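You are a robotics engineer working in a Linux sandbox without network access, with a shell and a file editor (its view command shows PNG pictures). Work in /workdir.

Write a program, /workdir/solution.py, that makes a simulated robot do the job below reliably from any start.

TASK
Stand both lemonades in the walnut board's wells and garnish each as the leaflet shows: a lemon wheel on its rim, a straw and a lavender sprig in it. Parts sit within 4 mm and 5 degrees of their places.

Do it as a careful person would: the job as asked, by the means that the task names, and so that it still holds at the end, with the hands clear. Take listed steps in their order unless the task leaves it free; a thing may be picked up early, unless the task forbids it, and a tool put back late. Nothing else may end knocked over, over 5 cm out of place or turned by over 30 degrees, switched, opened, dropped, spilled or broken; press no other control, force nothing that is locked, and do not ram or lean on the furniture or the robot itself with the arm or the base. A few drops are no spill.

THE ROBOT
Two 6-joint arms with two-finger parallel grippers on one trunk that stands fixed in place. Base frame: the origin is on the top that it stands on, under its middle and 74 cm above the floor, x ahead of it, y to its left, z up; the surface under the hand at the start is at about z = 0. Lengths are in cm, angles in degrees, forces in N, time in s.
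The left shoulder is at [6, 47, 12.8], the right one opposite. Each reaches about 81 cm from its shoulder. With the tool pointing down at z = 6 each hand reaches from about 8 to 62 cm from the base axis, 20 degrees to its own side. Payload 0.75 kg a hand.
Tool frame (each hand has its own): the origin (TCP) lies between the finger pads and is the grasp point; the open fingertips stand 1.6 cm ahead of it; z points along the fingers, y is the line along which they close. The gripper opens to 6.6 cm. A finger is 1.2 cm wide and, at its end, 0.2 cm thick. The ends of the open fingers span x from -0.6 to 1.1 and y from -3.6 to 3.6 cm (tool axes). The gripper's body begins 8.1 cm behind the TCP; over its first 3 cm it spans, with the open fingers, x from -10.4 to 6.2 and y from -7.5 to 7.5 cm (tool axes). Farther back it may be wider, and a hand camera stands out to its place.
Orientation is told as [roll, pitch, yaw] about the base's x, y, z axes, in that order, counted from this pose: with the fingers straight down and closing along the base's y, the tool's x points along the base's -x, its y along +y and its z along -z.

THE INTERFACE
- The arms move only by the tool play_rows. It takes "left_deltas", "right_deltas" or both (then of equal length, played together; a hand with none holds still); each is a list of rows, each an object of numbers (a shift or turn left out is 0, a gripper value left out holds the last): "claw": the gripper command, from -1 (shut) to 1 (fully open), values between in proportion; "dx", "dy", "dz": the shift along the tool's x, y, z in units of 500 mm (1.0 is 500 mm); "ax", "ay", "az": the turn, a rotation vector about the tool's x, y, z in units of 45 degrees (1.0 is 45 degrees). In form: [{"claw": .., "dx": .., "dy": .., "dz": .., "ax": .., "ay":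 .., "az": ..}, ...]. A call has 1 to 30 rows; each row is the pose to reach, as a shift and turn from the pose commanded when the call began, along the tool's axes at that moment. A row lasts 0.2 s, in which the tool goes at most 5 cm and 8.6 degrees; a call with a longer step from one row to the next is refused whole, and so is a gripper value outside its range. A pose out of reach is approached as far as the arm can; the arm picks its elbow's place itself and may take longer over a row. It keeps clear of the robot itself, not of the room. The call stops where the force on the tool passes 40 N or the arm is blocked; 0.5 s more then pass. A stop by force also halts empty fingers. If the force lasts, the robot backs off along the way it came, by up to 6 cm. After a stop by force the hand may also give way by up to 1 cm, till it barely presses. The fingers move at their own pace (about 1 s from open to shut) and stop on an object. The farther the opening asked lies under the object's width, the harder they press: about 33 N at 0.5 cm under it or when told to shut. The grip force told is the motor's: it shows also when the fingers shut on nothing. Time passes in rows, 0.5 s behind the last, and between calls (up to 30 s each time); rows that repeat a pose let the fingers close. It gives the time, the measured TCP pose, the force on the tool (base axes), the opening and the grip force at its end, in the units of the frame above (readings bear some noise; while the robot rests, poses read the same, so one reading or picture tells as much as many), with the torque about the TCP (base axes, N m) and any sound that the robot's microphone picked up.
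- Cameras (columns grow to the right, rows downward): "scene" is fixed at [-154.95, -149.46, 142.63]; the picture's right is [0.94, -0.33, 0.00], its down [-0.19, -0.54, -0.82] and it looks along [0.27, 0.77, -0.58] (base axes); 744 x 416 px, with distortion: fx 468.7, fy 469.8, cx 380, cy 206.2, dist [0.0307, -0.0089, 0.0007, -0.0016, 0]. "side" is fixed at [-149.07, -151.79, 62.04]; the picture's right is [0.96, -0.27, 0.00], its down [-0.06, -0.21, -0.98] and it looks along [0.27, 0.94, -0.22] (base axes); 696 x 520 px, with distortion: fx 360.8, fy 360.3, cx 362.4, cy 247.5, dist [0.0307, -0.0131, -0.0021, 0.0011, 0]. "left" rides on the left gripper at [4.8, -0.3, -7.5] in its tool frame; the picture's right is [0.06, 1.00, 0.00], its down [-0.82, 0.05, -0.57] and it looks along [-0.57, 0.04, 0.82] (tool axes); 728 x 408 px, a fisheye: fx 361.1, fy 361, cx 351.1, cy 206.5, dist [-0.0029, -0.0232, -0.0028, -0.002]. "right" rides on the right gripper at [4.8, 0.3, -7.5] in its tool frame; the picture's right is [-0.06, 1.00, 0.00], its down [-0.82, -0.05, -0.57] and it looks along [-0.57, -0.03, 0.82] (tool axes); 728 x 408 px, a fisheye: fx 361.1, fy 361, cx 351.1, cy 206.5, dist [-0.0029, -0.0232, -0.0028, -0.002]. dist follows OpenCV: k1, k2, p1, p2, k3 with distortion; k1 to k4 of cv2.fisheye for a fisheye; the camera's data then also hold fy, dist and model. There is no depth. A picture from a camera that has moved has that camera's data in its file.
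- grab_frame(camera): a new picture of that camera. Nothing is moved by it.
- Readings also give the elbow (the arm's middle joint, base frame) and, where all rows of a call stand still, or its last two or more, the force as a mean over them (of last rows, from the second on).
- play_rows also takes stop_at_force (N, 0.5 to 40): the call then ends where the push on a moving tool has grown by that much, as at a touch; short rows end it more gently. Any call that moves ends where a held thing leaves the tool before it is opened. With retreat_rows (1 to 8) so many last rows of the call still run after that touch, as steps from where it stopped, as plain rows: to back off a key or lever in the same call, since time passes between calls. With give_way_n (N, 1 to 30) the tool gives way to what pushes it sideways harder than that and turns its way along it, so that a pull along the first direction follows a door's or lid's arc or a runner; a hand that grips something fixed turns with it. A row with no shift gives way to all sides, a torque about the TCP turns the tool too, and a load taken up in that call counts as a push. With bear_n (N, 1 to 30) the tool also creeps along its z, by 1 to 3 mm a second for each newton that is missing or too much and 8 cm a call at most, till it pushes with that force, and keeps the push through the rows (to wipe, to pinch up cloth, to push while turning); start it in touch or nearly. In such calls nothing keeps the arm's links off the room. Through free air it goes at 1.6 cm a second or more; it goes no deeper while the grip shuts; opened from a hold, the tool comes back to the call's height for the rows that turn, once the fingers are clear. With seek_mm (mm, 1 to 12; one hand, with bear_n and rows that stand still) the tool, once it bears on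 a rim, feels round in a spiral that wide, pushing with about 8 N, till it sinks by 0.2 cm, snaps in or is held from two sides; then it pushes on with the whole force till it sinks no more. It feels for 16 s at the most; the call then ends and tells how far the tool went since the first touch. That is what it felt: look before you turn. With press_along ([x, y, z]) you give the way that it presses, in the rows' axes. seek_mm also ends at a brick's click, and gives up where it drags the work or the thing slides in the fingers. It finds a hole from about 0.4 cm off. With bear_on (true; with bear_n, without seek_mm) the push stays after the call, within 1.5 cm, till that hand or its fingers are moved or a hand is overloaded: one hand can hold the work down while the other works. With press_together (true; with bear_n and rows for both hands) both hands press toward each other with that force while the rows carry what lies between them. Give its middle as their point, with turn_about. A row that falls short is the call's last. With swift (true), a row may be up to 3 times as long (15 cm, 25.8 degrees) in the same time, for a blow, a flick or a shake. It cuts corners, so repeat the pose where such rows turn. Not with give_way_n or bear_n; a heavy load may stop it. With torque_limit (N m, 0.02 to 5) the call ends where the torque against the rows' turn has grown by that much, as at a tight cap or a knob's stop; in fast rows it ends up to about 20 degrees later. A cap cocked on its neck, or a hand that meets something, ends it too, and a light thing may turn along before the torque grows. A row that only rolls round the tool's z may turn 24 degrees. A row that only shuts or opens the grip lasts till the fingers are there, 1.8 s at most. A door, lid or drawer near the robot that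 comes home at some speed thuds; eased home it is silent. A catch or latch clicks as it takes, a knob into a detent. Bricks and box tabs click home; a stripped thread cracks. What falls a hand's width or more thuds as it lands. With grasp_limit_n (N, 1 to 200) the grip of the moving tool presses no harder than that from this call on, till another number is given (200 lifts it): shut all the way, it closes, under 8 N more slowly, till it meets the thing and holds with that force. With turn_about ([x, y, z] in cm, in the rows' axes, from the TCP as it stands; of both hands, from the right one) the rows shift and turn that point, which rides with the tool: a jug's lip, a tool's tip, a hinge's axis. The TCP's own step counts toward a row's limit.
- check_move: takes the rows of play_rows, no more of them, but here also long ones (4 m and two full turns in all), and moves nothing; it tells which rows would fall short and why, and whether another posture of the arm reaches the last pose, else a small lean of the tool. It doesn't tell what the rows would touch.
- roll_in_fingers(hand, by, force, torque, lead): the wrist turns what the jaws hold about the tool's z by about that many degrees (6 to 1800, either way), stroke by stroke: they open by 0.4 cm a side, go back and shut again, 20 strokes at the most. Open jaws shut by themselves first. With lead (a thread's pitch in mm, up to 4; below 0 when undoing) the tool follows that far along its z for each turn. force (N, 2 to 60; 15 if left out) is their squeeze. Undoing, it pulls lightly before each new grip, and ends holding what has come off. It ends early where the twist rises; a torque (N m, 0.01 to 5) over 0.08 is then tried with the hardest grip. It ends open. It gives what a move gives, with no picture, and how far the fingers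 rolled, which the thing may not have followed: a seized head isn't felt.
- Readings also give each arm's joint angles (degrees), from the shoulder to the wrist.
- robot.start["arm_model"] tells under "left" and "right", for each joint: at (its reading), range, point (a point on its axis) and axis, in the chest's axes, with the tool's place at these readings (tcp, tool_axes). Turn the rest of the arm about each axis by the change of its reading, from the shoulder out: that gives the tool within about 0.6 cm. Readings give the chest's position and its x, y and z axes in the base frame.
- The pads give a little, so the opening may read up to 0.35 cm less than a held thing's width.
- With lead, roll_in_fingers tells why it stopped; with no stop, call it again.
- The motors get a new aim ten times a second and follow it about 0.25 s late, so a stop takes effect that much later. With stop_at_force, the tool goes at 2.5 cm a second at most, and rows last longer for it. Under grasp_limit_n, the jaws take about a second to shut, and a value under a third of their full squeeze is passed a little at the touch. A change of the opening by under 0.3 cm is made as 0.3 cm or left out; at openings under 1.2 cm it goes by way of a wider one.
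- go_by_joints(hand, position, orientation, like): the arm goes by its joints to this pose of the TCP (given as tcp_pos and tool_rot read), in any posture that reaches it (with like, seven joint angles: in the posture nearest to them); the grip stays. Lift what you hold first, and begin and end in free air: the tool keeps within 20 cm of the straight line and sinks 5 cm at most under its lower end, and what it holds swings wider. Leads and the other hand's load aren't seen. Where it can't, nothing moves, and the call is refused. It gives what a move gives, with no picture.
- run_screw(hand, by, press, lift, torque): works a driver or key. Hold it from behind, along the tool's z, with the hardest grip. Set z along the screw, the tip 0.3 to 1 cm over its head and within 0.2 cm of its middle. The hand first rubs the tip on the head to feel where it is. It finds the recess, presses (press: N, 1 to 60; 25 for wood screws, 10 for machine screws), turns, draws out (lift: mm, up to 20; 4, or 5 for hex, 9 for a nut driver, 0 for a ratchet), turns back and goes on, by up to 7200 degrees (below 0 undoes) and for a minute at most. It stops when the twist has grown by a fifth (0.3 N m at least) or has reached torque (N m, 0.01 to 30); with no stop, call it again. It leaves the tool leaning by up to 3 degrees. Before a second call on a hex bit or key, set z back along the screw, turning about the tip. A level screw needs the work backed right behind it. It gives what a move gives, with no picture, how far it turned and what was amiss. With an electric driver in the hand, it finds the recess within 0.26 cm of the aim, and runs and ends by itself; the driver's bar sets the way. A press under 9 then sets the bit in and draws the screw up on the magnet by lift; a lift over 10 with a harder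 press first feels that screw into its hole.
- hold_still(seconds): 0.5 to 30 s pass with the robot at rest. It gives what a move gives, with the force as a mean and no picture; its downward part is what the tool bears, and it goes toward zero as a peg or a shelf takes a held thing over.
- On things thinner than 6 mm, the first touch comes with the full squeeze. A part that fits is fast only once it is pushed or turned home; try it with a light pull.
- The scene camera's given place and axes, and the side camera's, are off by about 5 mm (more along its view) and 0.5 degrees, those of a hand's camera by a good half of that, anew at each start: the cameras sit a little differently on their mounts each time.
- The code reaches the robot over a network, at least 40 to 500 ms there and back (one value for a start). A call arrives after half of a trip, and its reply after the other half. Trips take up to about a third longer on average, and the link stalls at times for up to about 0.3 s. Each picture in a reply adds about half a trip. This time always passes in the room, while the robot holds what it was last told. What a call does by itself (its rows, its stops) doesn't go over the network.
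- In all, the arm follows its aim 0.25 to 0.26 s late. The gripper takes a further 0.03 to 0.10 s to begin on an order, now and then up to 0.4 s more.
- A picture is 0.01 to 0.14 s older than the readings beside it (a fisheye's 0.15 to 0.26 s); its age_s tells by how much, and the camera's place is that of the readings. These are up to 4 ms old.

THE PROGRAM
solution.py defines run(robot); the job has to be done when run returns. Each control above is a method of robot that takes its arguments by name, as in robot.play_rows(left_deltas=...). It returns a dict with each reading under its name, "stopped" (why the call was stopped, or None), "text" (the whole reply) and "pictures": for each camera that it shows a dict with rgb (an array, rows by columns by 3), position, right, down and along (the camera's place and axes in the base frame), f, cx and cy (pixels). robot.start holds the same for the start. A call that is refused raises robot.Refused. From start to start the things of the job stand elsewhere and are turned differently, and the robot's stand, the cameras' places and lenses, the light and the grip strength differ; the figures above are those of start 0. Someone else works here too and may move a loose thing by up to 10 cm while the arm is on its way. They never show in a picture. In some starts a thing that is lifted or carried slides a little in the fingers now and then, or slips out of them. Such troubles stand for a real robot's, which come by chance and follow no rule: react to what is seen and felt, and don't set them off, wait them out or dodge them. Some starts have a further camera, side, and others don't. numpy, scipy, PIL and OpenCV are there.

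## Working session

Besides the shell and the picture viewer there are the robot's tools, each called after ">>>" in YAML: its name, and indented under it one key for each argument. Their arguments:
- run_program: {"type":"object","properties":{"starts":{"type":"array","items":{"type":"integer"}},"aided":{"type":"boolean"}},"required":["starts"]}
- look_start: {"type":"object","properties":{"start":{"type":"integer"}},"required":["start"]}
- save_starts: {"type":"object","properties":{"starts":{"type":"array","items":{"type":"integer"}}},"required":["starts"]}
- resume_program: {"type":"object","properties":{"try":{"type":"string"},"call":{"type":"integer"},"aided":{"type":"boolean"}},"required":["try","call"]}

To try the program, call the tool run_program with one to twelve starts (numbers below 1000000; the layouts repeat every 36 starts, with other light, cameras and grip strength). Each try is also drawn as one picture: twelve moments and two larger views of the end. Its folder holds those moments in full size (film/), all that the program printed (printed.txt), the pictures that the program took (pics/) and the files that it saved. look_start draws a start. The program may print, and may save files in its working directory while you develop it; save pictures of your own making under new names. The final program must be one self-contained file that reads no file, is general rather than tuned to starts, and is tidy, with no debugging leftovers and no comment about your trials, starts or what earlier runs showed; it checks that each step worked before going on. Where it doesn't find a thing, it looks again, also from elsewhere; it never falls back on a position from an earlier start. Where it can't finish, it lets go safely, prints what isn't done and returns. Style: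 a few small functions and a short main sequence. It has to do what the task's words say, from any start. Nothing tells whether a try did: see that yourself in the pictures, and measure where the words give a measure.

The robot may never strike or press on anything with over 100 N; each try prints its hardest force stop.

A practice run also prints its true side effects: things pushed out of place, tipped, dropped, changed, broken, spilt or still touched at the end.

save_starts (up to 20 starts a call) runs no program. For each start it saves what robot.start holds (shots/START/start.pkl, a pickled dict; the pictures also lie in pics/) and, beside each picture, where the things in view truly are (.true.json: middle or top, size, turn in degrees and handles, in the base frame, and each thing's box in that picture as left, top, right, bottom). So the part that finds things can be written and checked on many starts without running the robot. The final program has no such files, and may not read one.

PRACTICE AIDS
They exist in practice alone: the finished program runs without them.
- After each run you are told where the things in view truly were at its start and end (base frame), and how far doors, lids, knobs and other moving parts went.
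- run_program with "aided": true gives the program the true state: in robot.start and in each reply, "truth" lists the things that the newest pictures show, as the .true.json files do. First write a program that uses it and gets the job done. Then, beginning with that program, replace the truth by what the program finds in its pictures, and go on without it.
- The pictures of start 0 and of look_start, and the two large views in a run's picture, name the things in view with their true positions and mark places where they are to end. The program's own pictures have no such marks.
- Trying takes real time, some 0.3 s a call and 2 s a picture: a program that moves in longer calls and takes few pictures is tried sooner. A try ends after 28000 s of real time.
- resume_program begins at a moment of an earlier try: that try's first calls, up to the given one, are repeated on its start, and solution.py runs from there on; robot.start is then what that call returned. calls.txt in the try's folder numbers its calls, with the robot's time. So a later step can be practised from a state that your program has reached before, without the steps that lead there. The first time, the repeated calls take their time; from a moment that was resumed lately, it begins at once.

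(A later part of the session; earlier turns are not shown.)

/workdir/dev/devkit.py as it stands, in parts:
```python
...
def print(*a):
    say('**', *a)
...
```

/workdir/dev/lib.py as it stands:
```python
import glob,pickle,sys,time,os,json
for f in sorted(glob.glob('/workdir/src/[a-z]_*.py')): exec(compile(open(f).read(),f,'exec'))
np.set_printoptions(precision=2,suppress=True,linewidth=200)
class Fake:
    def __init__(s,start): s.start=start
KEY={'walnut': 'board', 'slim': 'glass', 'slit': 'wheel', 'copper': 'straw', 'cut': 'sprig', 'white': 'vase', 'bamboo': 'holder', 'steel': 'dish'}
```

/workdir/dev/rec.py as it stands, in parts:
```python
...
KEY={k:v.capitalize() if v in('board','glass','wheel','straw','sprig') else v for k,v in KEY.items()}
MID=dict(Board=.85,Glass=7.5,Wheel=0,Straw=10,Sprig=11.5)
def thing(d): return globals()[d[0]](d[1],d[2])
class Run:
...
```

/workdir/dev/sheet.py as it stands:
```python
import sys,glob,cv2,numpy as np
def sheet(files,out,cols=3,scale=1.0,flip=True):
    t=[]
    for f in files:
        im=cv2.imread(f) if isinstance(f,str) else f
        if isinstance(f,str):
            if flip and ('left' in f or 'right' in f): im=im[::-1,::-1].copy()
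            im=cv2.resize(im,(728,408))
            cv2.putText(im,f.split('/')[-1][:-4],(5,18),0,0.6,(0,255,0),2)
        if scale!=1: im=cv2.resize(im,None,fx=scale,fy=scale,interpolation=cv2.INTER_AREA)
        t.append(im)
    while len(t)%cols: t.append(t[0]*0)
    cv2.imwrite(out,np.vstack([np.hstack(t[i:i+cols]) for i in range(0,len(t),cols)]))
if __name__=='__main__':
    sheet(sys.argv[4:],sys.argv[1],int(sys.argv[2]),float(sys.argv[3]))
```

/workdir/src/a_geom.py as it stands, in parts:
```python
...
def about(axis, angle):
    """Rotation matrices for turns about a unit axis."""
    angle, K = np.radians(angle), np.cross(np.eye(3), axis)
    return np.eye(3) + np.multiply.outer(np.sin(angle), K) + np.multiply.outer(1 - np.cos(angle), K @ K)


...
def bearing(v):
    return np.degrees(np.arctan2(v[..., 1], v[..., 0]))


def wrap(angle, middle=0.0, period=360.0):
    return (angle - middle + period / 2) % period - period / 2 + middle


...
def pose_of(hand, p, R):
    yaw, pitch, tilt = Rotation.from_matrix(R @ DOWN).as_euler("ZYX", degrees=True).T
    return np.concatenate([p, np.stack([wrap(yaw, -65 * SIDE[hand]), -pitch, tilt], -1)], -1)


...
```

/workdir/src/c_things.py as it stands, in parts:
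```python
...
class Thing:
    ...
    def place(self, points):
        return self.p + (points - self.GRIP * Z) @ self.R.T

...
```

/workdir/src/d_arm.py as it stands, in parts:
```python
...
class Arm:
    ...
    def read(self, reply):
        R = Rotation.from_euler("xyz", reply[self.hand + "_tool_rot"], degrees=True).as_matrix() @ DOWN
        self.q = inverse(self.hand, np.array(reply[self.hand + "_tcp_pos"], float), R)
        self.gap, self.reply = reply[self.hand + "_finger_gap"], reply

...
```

```bash
cd /workdir && cat > dev/t_rel.py <<'EOF'
exec(open('/workdir/dev/rec.py').read())
kind=sys.argv[2] if len(sys.argv)>2 else 'Sprig'
for d in sorted(glob.glob(f'/workdir/runs/{sys.argv[1]}')):
    R=Run(d.split('/')[-1]);b=[t for p in R.pics for t in p['truth'] or [] if 'board' in t['name']][-1]
    for i,r in enumerate(R.rec):
        if r['tag']!='release' or r['thing'][0]!=kind: continue
        t=thing(r['thing']);m=t.place(MID[kind]*Z)
        def tr(k):
            T=[x for x in R.pics[k]['truth'] or [] if KEY.get(x['name'].split()[0])==kind and np.linalg.norm((np.array(x['centre'])-m))<5] if k<len(R.pics) else []
            return min(T,key=lambda x:np.linalg.norm(np.array(x['centre'])-m)) if T else None
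        a=tr(r['k']);z=[x for k in range(r['k']+1,r['k']+5) for x in [tr(k)] if x]
        if not a or not z: continue
        p=pose_of(r['hand'],*r['tool']);f=about(Z,-p[3])@(np.array(z[0]['centre'])-a['centre'])
        pl=[x for x in R.rec[:i] if x['tag']=='plumb'][-1];co=thing(pl['stick']);fi=thing(pl['out'][0])
        print(d.split('start')[-1].rjust(2),r['hand'][0],'yaw %4.0f pitch %.0f'%(p[3],p[4]),'z %.2f true %.1f t%d'%(m[2],a['centre'][2],a['tilt']),'lean',np.degrees(about(Z,-p[3])@t.R[:,2])[:2],'gap %.2f'%R.rec[i-1].get('own',[{'gap':0}])[0]['gap'] if R.rec[i-1]['tag']=='plumb' else '','-> t%-2d'%z[0]['tilt'],'fell %4.0f'%bearing(f) if z[0]['tilt'] else 'STANDS')
EOF
python3 dev/t_rel.py '028_*'
```

```text
 1 l yaw  -59 pitch 55 z 13.75 true 13.8 t0 lean [-0.1   0.07] gap 1.02 -> t15 fell   18
 1 r yaw   37 pitch 40 z 13.75 true 13.8 t0 lean [0.04 0.07] gap 1.02 -> t0  STANDS
 1 l yaw  -48 pitch 54 z 13.79 true 13.7 t3 lean [-0.06 -0.1 ] gap 0.85 -> t15 fell   15
 1 l yaw  -54 pitch 56 z 13.79 true 13.8 t1 lean [-0.08 -0.06] gap 0.88 -> t12 fell  146
 1 l yaw  -95 pitch 40 z 13.80 true 13.9 t0 lean [-0.    0.02] gap 0.85 -> t12 fell   69
13 l yaw  -43 pitch 49 z 13.81 true 13.9 t1 lean [-0.06  0.08] gap 0.97 -> t16 fell   27
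13 l yaw  -49 pitch 49 z 13.75 true 13.8 t0 lean [-0.05 -0.03] gap 0.94 -> t8  fell  117
14 l yaw  -61 pitch 48 z 13.72 true 13.7 t0 lean [-0.13 -0.12] gap 0.95 -> t12 fell   69
14 r yaw   35 pitch 52 z 13.76 true 13.7 t0 lean [ 0.09 -0.04] gap 0.98 -> t4  fell  -98
14 l yaw  -61 pitch 48 z 13.77 true 13.7 t0 lean [-0.1   0.05] gap 0.95 -> t12 fell   68
16 l yaw  -61 pitch 49 z 13.77 true 13.7 t0 lean [ 0.06 -0.03] gap 0.93 -> t8  fell  135
16 r yaw   34 pitch 49 z 13.75 true 13.7 t0 lean [ 0.01 -0.06] gap 0.90 -> t0  STANDS
16 l yaw  -56 pitch 49 z 13.73 true 13.8 t0 lean [-0.13 -0.07] gap 1.15 -> t8  fell -158
16 l yaw  -54 pitch 39 z 13.81 true 13.9 t0 lean [-0.04  0.05] gap 1.10 -> t12 fell  132
16 l yaw  -56 pitch 39 z 13.77 true 13.9 t0 lean [-0.   -0.08] gap 1.00 -> t12 fell  131
17 l yaw -126 pitch 56 z 13.73 true 13.7 t0 lean [ 0.03 -0.05] gap 0.93 -> t12 fell   33
17 r yaw   48 pitch 34 z 13.80 true 13.8 t0 lean [-0.05  0.06] gap 0.92 -> t14 fell  -70
17 l yaw -132 pitch 54 z 13.81 true 13.8 t0 lean [ 0.02 -0.18] gap 0.97 -> t9  fell -162
17 r yaw   48 pitch 48 z 13.79 true 13.8 t0 lean [-0.15 -0.03] gap 0.94 -> t12 fell -126
18 l yaw  -61 pitch 49 z 13.79 true 13.8 t0 lean [-0.05  0.06] gap 0.92 -> t4  fell   16
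18 r yaw   41 pitch 41 z 13.73 true 13.8 t1 lean [-0.11 -0.04] gap 0.85 -> t12 fell -152
18 r yaw   35 pitch 47 z 13.76 true 13.8 t1 lean [0.03 0.02] gap 0.94 -> t11 fell -160
18 r yaw   35 pitch 41 z 13.73 true 13.7 t0 lean [-0.04 -0.08] gap 0.88 -> t12 fell -123
18 r yaw   59 pitch 41 z 13.74 true 13.8 t0 lean [-0.1   0.07] gap 0.86 -> t9  fell  139
18 r yaw   59 pitch 39 z 13.72 true 13.7 t0 lean [ 0.04 -0.06] gap 0.88 -> t7  fell  117
18 r yaw   53 pitch 39 z 13.74 true 13.7 t0 lean [-0.1  -0.05] gap 0.88 -> t13 fell -143
20 l yaw -122 pitch 55 z 13.76 true 13.7 t0 lean [ 0.05 -0.08] gap 0.94 -> t9  fell  -34
20 l yaw -122 pitch 54 z 13.73 true 13.6 t1 lean [ 0.04 -0.01] gap 0.86 -> t13 fell   32
20 r yaw   58 pitch 34 z 13.72 true 13.7 t0 lean [ 0.09 -0.16] gap 0.90 -> t6  fell  118
20 r yaw   40 pitch 40 z 13.74 true 13.7 t1 lean [-0.07  0.05] gap 0.90 -> t7  fell  152
20 r yaw   39 pitch 36 z 13.79 true 13.6 t0 lean [-0.02 -0.12] gap 0.90 -> t14 fell -115
20 r yaw   58 pitch 39 z 13.77 true 13.8 t0 lean [-0.01  0.02] gap 0.90 -> t7  fell  104
20 r yaw   58 pitch 40 z 13.69 true 13.7 t0 lean [ 0.1  -0.08] gap 0.90 -> t6  fell  117
21 l yaw  -63 pitch 49 z 13.79 true 13.9 t0 lean [-0.03  0.08] gap 0.91 -> t1  fell   63
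21 l yaw  -51 pitch 55 z 13.67 true 13.6 t0 lean [0.09 0.04] gap 0.91 -> t12 fell  136
21 l yaw  -69 pitch 39 z 13.80 true 13.8 t0 lean [-0.1  -0.07] gap 0.84 -> t13 fell  149
21 l yaw  -51 pitch 40 z 13.78 true 13.8 t0 lean [-0.11 -0.  ] gap 0.94 -> t12 fell  143
21 l yaw  -51 pitch 38 z 13.70 true 13.9 t0 lean [0.02 0.02] gap 0.89 -> t13 fell  129
21 l yaw  -75 pitch 32 z 13.72 true 13.7 t0 lean [-0.05  0.02] gap 0.77 -> t12 fell  167
21 l yaw  -45 pitch 40 z 13.80 true 13.8 t0 lean [-0.02 -0.01] gap 0.91 -> t7  fell -161
 4 l yaw  -62 pitch 49 z 13.71 true 13.7 t1 lean [-0.03  0.03] gap 0.96 -> t15 fell   18
 4 l yaw -147 pitch 62 z 13.73 true 13.7 t1 lean [0.02 0.08] gap 0.96 -> t15 fell  108
 4 l yaw  -44 pitch 57 z 13.77 true 13.7 t0 lean [-0.04  0.04] gap 0.94 -> t0  STANDS
 4 l yaw  -69 pitch 40 z 13.79 true 13.6 t0 lean [-0.05  0.13] gap 0.91 -> t11 fell   88
 4 r yaw   40 pitch 56 z 13.76 true 13.8 t0 lean [0.06 0.07] gap 0.94 -> t2  fell  -40
 4 l yaw  -50 pitch 41 z 13.73 true 13.9 t0 lean [-0.05  0.11] gap 0.91 -> t8  fell  114
 4 r yaw   40 pitch 56 z 13.73 true 13.7 t0 lean [0.12 0.02] gap 0.91 -> t1  fell  -40
 4 l yaw  -62 pitch 49 z 13.68 true 13.6 t0 lean [ 0.01 -0.04] gap 1.04 -> t13 fell   22
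 5 l yaw -117 pitch 56 z 13.77 true 13.8 t0 lean [-0.08 -0.1 ] gap 0.97 -> t7  fell -128
 5 r yaw   64 pitch 40 z 13.71 true 13.7 t0 lean [-0.11  0.04] gap 0.94 -> t4  fell  -96
 5 r yaw   52 pitch 41 z 13.68 true 13.6 t1 lean [0.04 0.04] gap 0.82 -> t12 fell  -10
 5 r yaw   39 pitch 48 z 13.73 true 13.7 t1 lean [ 0.01 -0.03] gap 0.82 -> t2  fell  -13
 5 r yaw   64 pitch 48 z 13.79 true 13.8 t0 lean [-0.15  0.22] gap 0.90 -> t11 fell  -25
 5 r yaw   69 pitch 40 z 13.75 true 13.8 t1 lean [0.04 0.1 ] gap 0.94 -> t10 fell   -6
```

```bash
cd /workdir && cat > dev/t_lean.py <<'EOF'
exec(open('/workdir/dev/rec.py').read())
for d in sorted(glob.glob(f'/workdir/runs/{sys.argv[1]}')):
    if not os.path.exists(d+'/rec.pkl'): continue
    R=Run(d.split('/')[-1]);b=[t for p in R.pics for t in p['truth'] or [] if 'board' in t['name']][-1];B=about(Z,wrap(b['yaw'],90,180))
    T={int(l.split()[0]):float(l.split()[1]) for l in open(d+'/calls.txt') if l.split()[0].isdigit()}
    for side in (1,-1):
        H=[]
        for p in R.pics:
            S={}
            for t in p['truth'] or []:
                k=KEY.get(t['name'].split()[0]);v=(np.array(t['centre'])-np.r_[b['centre'][:2],0])@B;v=np.array([v[0]*side-6,-v[1],v[2]])
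                if k in('Sprig','Straw') and np.hypot(*v[:2])<3.8 and v[2]<13.65: S[k]=(v,t['tilt'],t['yaw'])
            if 'Sprig' in S: H.append((T.get(p['call'],0),S['Sprig'],S.get('Straw')))
        seg=[]
        for t,s,w in H:
            if seg and seg[-1][2][1]==s[1] and np.abs(seg[-1][2][0]-s[0]).max()<.12 and abs(seg[-1][2][2]-s[2])<3: seg[-1][1]=t
            else: seg.append([t,t,s,w])
        for i,(t0,t1,s,w) in enumerate(seg):
            if s[1]<=5 and t1>t0+5 or (i and seg[i-1][2][1]<=5 and seg[i-1][1]>seg[i-1][0]+5 and t0-seg[i-1][1]<200): print(d[-11:],side,'%.0f-%.0f'%(t0,t1),'sprig',s[0].round(1),'t',s[1],'yaw',s[2],'straw',w and w[0].round(1)[:2],w and w[1])
EOF
python3 dev/t_lean.py '02[18]_*'; grep -hE "BEFORE|AFTER" runs/02[3-7]*/out.txt | sed -E "s/'name': '([a-z]+)[^']*'/\1/; s/'size'.*'tilt'/tilt/" | cut -c1-110 | head -20
```

```text
/021_start2 1 2268-2295 sprig [-0.4 -1.  13.5] t 0 yaw 124.0 straw [-0.5  0.6] 0
/021_start2 -1 1180-2295 sprig [-0.6 -0.7 13.5] t 2 yaw -160.0 straw [-0.6  0.6] 0
/021_start4 -1 2907-2949 sprig [-0.1 -0.6 13.5] t 4 yaw 173.0 straw [1.3 0.5] 12
/028_start1 -1 1825-2658 sprig [-0.4 -0.8 13.6] t 0 yaw -139.0 straw [-0.7  0.8] 0
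/028_start1 -1 2682-2730 sprig [-0.5 -0.7 12.8] t 1 yaw -140.0 straw [-0.7  0.8] 0
/028_start1 -1 2752-2995 sprig [-1.4  1.2 13.3] t 12 yaw -139.0 straw [-0.6  0.8] 0
028_start14 -1 2652-2797 sprig [ 0.1 -0.2 13.5] t 4 yaw -108.0 straw [-0.4  0.7] 0
028_start14 -1 2929-2982 sprig [-1.1  1.4 13.3] t 12 yaw -60.0 straw [-0.4  0.7] 0
028_start16 -1 1664-1845 sprig [-0.5 -0.5 13.5] t 0 yaw -147.0 straw [-0.6  0.8] 0
028_start16 -1 1857-2813 sprig [ 0.1 -0.1 13.5] t 4 yaw -147.0 straw [-0.6  0.9] 0
028_start16 -1 2840-2988 sprig [ 0.8  1.7 13. ] t 17 yaw -140.0 straw [-0.6  0.8] 0
028_start18 -1 1289-1338 sprig [ 0.  -0.1 13.5] t 4 yaw -71.0 straw [-0.6  0.6] 0
028_start18 -1 1485-1537 sprig [ 1.4 -1.4 13.3] t 12 yaw -101.0 straw [-0.6  0.6] 0
028_start21 -1 1297-2561 sprig [-0.7 -0.6 13.5] t 1 yaw -84.0 straw [-0.6  0.5] 0
028_start21 -1 2581-2613 sprig [-1.4  1.4 13.2] t 13 yaw -82.0 straw [-0.6  0.5] 0
/028_start4 -1 1737-1791 sprig [-0.6 -0.8 13.5] t 0 yaw -135.0 straw [-0.6  0.7] 0
/028_start4 -1 1940-1940 sprig [-0.5 -0.9 13.6] t 0 yaw -147.0 straw [-0.6  0.7] 0
/028_start4 -1 2157-2209 sprig [-0.4 -0.5 13.5] t 2 yaw -158.0 straw [-0.6  0.7] 0
/028_start4 -1 2773-2992 sprig [-0.5 -0.6 13.5] t 1 yaw 164.0 straw [-0.7  0.6] 0
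/028_start5 -1 1859-1921 sprig [ 0.2  0.1 13.5] t 4 yaw 161.0 straw [-0.5  0.7] 0
/028_start5 -1 2051-2051 sprig [-0.4 -0.7 13.6] t 1 yaw 158.0 straw [-0.5  0.7] 0
/028_start5 -1 2421-2476 sprig [-0.3 -0.6 13.5] t 2 yaw 141.0 straw [-0.5  0.7] 0
/028_start5 -1 2632-2686 sprig [-1.4  1.3 13.3] t 11 yaw 149.0 straw [-0.5  0.7] 0
 467   760 p94  BEFORE {cut, 'centre': [16.9, -0.6, 13.8], tilt: 0, 'foot_top_z': [2.2, 25.3], 'at': array([16
 471   767 p95  AFTER {cut, 'centre': [16.9, -0.6, 13.5], tilt: 0, 'foot_top_z': [2.0, 25.0], 'at': array([16.
 487   847 p96  BEFORE {cut, 'centre': [19.1, -5.8, 14.0], tilt: 0, 'foot_top_z': [2.5, 25.5], 'at': array([18
 491   854 p97  AFTER {cut, 'centre': [21.7, -6.6, 13.2], tilt: 14, 'foot_top_z': [1.8, 24.5], 'at': array([21
 753  1278 p153 BEFORE {copper, 'centre': [20.9, -6.1, 12.2], tilt: 0, 'foot_top_z': [2.2, 22.2], 'at': array(
 757  1285 p154 AFTER {copper, 'centre': [20.9, -6.1, 12.0], tilt: 0, 'foot_top_z': [2.0, 22.0], 'at': array([
 488   788 p96  BEFORE {cut, 'centre': [16.4, -7.1, 14.0], tilt: 0, 'foot_top_z': [2.5, 25.5], 'at': array([16
 492   795 p97  AFTER {cut, 'centre': [17.4, -5.2, 13.3], tilt: 11, 'foot_top_z': [1.9, 24.8], 'at': array([17
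 459   812 p94  BEFORE {cut, 'centre': [25.1, -4.6, 13.8], tilt: 0, 'foot_top_z': [2.3, 25.3], 'at': array([25
 463   819 p95  AFTER {cut, 'centre': [25.1, -4.6, 13.5], tilt: 0, 'foot_top_z': [2.0, 25.0], 'at': array([25.
 743  1280 p151 BEFORE {copper, 'centre': [26.5, -4.3, 12.0], tilt: 0, 'foot_top_z': [2.0, 22.0], 'at': array(
 747  1287 p152 AFTER {copper, 'centre': [26.5, -4.3, 12.0], tilt: 0, 'foot_top_z': [2.0, 22.0], 'at': array([
```

```bash
cd /workdir && python3 dev/t_rel.py '028_*' Straw | sed 's/pitch/p/; s/lean//' ; sed -n '/ADVANCE Wheel 1/,/ADVANCE Straw/p' runs/028_start1/out.txt | sed -E "s/hand out of reach, approached as far as the arm can//" | cut -c1-170 | head -42 | uniq -f3 | tail -30
```

```text
 1 r yaw   75 p 40 z 12.18 true 12.0 t0  [0.08 0.04] gap 0.68 -> t0  STANDS
 1 r yaw   69 p 40 z 12.15 true 12.0 t0  [0.02 0.13] gap 0.65 -> t0  STANDS
 1 r yaw   64 p 40 z 12.20 true 12.0 t1  [-0.03  0.05] gap 0.68 -> t0  STANDS
13 r yaw   71 p 40 z 12.21 true 12.1 t0  [0.03 0.26] gap 0.68 -> t5  fell -126
13 l yaw  -77 p 41 z 12.21 true 12.1 t1  [-0.    0.02] gap 0.68 -> t0  STANDS
13 r yaw   61 p 40 z 12.14 true 12.1 t0  [0.15 0.1 ] gap 0.67 -> t13 fell  152
13 r yaw   61 p 40 z 12.23 true 12.1 t0  [-0.08 -0.01] gap 0.70 -> t0  STANDS
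13 l yaw -114 p 55 z 12.24 true 12.2 t0  [-0.11 -0.13] gap 0.67 -> t0  STANDS
14 r yaw   73 p 40 z 12.11 true 12.0 t4  [0.21 0.02] gap 0.67 -> t16 fell   11
14 l yaw  -89 p 40 z 12.24 true 12.0 t3  [-0.1   0.08] gap 0.70 -> t9  fell   23
14 l yaw  -61 p 41 z 12.19 true 12.0 t0  [-0.08  0.03] gap 0.67 -> t13 fell -168
14 l yaw  -41 p 48 z 12.17 true 12.0 t0  [0.11 0.16] gap 0.70 -> t0  STANDS
14 l yaw  -69 p 41 z 12.19 true 12.0 t0  [ 0.04 -0.16] gap 0.70 -> t0  STANDS
14 r yaw   72 p 40 z 12.18 true 12.0 t1  [-0.03 -0.05] gap 0.67 -> t0  STANDS
16 r yaw   74 p 40 z 12.17 true 12.1 t1  [-0.23  0.28] gap 0.65 -> t0  STANDS
16 r yaw   72 p 41 z 12.19 true 12.1 t0  [ 0.1  -0.17] gap 0.68 -> t0  STANDS
16 r yaw   50 p 40 z 12.20 true 12.0 t0  [-0.07 -0.14] gap 0.68 -> t11 fell   33
17 r yaw   75 p 40 z 12.12 true 12.0 t0  [ 0.12 -0.14] gap 0.68 -> t0  STANDS
17 r yaw   69 p 40 z 12.20 true 12.1 t1  [-0.   -0.22] gap 0.66 -> t0  STANDS
17 r yaw   83 p 44 z 12.23 true 12.3 t1  [-0.12  0.17] gap 0.68 -> t0  STANDS
18 r yaw   74 p 40 z 12.14 true 12.0 t0  [0.04 0.06] gap 0.68 -> t0  STANDS
18 r yaw   67 p 40 z 12.19 true 12.1 t0  [ 0.14 -0.19] gap 0.65 -> t0  STANDS
18 l yaw  -77 p 40 z 12.23 true 12.1 t1  [0.15 0.04] gap 0.68 -> t0  STANDS
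20 r yaw   78 p 40 z 12.14 true 12.0 t0  [ 0.15 -0.18] gap 0.66 -> t0  STANDS
20 r yaw   80 p 40 z 12.15 true 12.0 t0  [ 0.1  -0.21] gap 0.66 -> t0  STANDS
21 r yaw   72 p 40 z 12.21 true 12.1 t1  [ 0.05 -0.03] gap 0.67 -> t0  STANDS
21 r yaw   62 p 40 z 12.24 true 12.0 t1  [ 0.11 -0.16] gap 0.70 -> t0  STANDS
 4 r yaw   73 p 40 z 12.15 true 12.0 t0  [0.11 0.02] gap 0.68 -> t0  STANDS
 4 r yaw   72 p 40 z 12.18 true 12.4 t0  [-0.1   0.17] gap 0.68 -> t0  STANDS
 4 r yaw   74 p 40 z 12.23 true 12.2 t0  [-0.13 -0.11] gap 0.68 -> t0  STANDS
 5 r yaw   97 p 40 z 12.21 true 12.1 t1  [-0.13 -0.07] gap 0.66 -> t0  STANDS
 5 r yaw   68 p 40 z 12.22 true 12.2 t0  [-0.07  0.  ] gap 0.66 -> t0  STANDS
 5 r yaw   73 p 40 z 12.21 true 12.0 t0  [0.   0.17] gap 0.66 -> t0  STANDS
 412   682 p87  ADVANCE Wheel 1 {}
 412   682 p87   PICK
 416   692 p87    grip 6.6 right [15.48 -3.13 24.69 91.56 35.15  1.56] F [0.9, 1.0, 1.3] gap 6.6
 425   709 p89    sight #27 Wheel at [  6.72 -32.04   3.28] tilt 0.54 yaw 174.7 | err [-0.06 -0.07  0.08] true tilt 0 yawerr -1.8 | q 43:65/53:78 sd 0.09 0.47
 426   709 p89  !! check_move
 441   709 p89  ** the right arm has no clear way to where it is needed
 441   709 p89   RECOVER
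 441   709 p89  ADVANCE Wheel 1 {}
 441   709 p89   PICK
 442   719 p89    grip 6.6 right [  0.41 -30.36   9.42 -29.14  42.17  -4.92] F [0.9, -0.3, -1.0] gap 6.6
 450   728 p91    sight #28 Wheel at [  6.72 -32.     3.26] tilt 0.73 yaw 175.1 | err [-0.06 -0.04  0.06] true tilt 0 yawerr -1.4 | q 50:73/36:65 sd 0.09 0.48
 451   728 p91  !! check_move
```

```bash
cd /workdir && for k in Straw Sprig; do grep -h "plumb #.* $k" runs/028_*/out.txt | sed -E 's/.*err \[ *([-0-9.]+) +([-0-9.]+) +([-0-9.]+) *\].*/\1 \2 \3/' | python3 -c "
import sys,numpy as np
E=np.array([[float(x) for x in l.split()] for l in sys.stdin if len(l.split())==3]);print('$k',len(E),E.mean(0).round(2),E.std(0).round(2),np.sort(E[:,2]).round(2))"; done; sed -n '/ADVANCE Straw 0/,/ADVANCE Straw 1/p' runs/028_start14/out.txt | sed -E 's/\| q .*//; s/^ *[0-9]+ +//' | cut -c1-190 | head -64 | tail -54
```

```text
Straw 33 [-0.04 -0.02  0.12] [0.1  0.08 0.07] [-0.06  0.02  0.03  0.05  0.06  0.07  0.07  0.08  0.08  0.09  0.09  0.1
  0.1   0.12  0.12  0.12  0.12  0.13  0.13  0.13  0.14  0.15  0.15  0.16
  0.17  0.18  0.18  0.2   0.21  0.22  0.22  0.23  0.25]
Sprig 55 [-0.03 -0.01 -0.  ] [0.08 0.06 0.08] [-0.28 -0.14 -0.11 -0.11 -0.1  -0.09 -0.09 -0.09 -0.09 -0.08 -0.07 -0.07
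 -0.07 -0.06 -0.05 -0.04 -0.04 -0.03 -0.02 -0.02 -0.02 -0.02 -0.02 -0.01
 -0.01 -0.01 -0.01 -0.01 -0.01 -0.    0.   -0.   -0.    0.01  0.02  0.02
  0.03  0.03  0.03  0.03  0.04  0.05  0.05  0.05  0.06  0.07  0.07  0.07
  0.08  0.09  0.11  0.15  0.15  0.16  0.22]
782 p113   grip 0 right [ 24.67 -20.24  19.98  54.53  40.25   0.7 ] F [0.6, 1.0, -0.1] gap 0.67
786 p113 ADVANCE Straw 0 {}
786 p113  PLACE
795 p113    settle 3 ok [ 0.15  0.05 -0.04] [ 0.11  0.02 -0.16] F [0.5, 1.8, 0.2]
840 p125   compare #40 Straw at [17.28  3.68 12.64] tilt 0.61 | err [-0.07 -0.15  0.14] true tilt 0 
840 p125   plumb #41 Straw at [17.23  3.8  12.56] tilt 0.73 | err [-0.11 -0.03  0.06] true tilt 0 coarse [-0.6  -0.09] fine [-0.72  0.14] sd [0.05 0.12 0.13] q 52:96/67:96/56:84/51:87/65:86/
856 p125    settle 3 NO [ 0.04  0.19 -0.6 ] [-0.35  0.06  0.13] F [0.6, 3.1, -0.2]
861 p125    settle 1 ok [-0.    0.03 -0.06] [-0.25 -0.12  0.27] F [0.1, -0.7, -1.6]
894 p126    settle 11 ok [-0.    0.01  0.06] [ 0.07  0.21 -0.18] F [0.4, 2.0, 2.8]
895 p127   slide -0.15 pics 124 126
896 p127    settle 1 ok [-0.03 -0.06 -0.07] [-0.2   0.04  0.21] F [0.1, 3.0, 3.6]
897 p128   RELEASE Straw right lean [0.04 0.2 ] believed-true [0.17 0.51 0.11] true z 12.0 tilt 4
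900 p128   grip 6.6 right [18.3   9.28 21.42 73.22 39.77  0.89] F [-0.4, -1.4, -1.4] gap 6.61
903 p128 ADVANCE Wheel 0 {}
903 p128  INSPECT
921 p132   compare #43 Wheel at [17.73 12.96 15.43] tilt 0.74 yaw 80.4 | err [-0.01  0.04  0.03] true tilt 2 yawerr 2.4 
921 p132   in_place Wheel 0 YES [-0.06  0.1   0.03]
921 p132   compare #44 Straw at [17.95 11.28 11.72] tilt 15.70 | err [-0.1   0.25  0.02] true tilt 16 
921 p132   in_place Straw 0 NO [ 2.73  0.22 -0.43]
921 p132 ADVANCE Straw 0 {'Str0': 0}
921 p132  PICK
931 p132   grip 6.6 left [ 19.01  38.08  32.81 -49.89  10.17   0.03] F [0.7, 0.0, -1.1] gap 6.58
946 p134   sight #45 Straw at [18.18 11.39 11.72] tilt 15.81 | err [0.13 0.36 0.02] true tilt 16 
951 p135   sight #46 Straw at [18.12 11.33 11.74] tilt 15.71 | err [0.08 0.31 0.04] true tilt 16 
953 p135    settle 1 ok [-0.02 -0.06 -0.2 ] [ 0.34 -0.08 -0.12] F [-0.4, -0.6, 0.7]
954 p136   sight #47 Straw at [18.13 11.25 11.74] tilt 15.91 | err [0.08 0.22 0.04] true tilt 16 
956 p136    settle 1 ok [-0.04 -0.03  0.12] [-0.13 -0.35 -0.02] F [0.7, -0.9, 0.1]
957 p137   sight #48 Straw at [18.2  11.22 11.75] tilt 16.03 | err [0.15 0.19 0.05] true tilt 16 
959 p137    settle 1 ok [-0.05  0.01  0.06] [-0.23  0.36  0.05] F [-0.1, -0.4, 0.1]
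963 p137   grip 0 left [ 18.11  13.98  20.78 -11.89  43.86 -21.22] F [0.2, 0.4, 0.3] gap 0.67
969 p137 ADVANCE Wheel 0 {}
969 p137  INSPECT
994 p144   compare #49 Wheel at [17.14 13.08 15.45] tilt 0.55 yaw 78.9 | err [-0.3   0.15  0.05] true tilt 5 yawerr 0.9 
994 p144   in_place Wheel 0 NO [-0.04  0.63  0.05]
994 p144 ADVANCE Wheel 0 {'Whe0': 0}
994 p144  PUT_BACK
997 p144    settle 1 ok [0.   0.06 0.05] [-0.13 -0.09  0.01] F [0.2, -1.9, 1.9]
1007 p144   RELEASE Straw left lean [ 1.55 15.96] believed-true [ -0.35  -4.1  -14.75] true z 26.6 tilt 16
1009 p144   grip 6.6 left [ 18.21  13.99  20.81 -11.8   43.95 -21.4 ] F [-0.2, 0.5, 0.5] gap 6.55
1012 p144 ADVANCE Wheel 0 {}
1012 p144  INSPECT
1041 p148   compare #51 Wheel at [17.23 12.93 15.55] tilt 0.95 yaw 79.4 | err [-0.21  0.    0.15] true tilt 2 yawerr 1.4 
1041 p148   in_place Wheel 0 NO [-0.18  0.46  0.15]
1041 p148   compare #52 Straw at [17.99 11.21 11.85] tilt 15.38 | err [-0.15  0.09  0.15] true tilt 16 
1041 p148   in_place Straw 0 NO [ 2.67  0.2  -0.29]
1041 p148 ADVANCE Wheel 0 {'Whe0': 0, 'Str0': 0}
1041 p148  PICK
1052 p148   grip 6.6 right [ 19.07 -37.99  33.2   50.24  10.2   -0.36] F [-0.2, -1.4, -0.1] gap 6.61
1063 p150   sight #53 Wheel at [17.46 12.92 15.37] tilt 1.11 yaw 79.6 | err [ 0.02 -0.01 -0.03] true tilt 2 yawerr 1.6 
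1067 p151   sight #54 Wheel at [17.56 12.96 15.35] tilt 1.11 yaw 79.0 | err [ 0.11  0.03 -0.05] true tilt 2 yawerr 1.0 
1070 p151    settle 2 ok [0.01 0.03 0.22] [ 0.14 -0.15  0.19] F [-1.9, -1.4, -1.4]
1071 p152   sight #55 Wheel at [17.56 13.   15.22] tilt 1.29 yaw 78.2 | err [ 0.11  0.08 -0.18] true tilt 2 yawerr 0.2 
1073 p152    settle 1 ok [ 0.   -0.02  0.07] [ 0.09 -0.05  0.04] F [0.7, -2.6, -0.4]
1074 p153   sight #56 Wheel at [17.41 13.2  15.16] tilt 1.38 yaw 77.9 | err [-0.03  0.28 -0.24] true tilt 2 yawerr -0.1 
```

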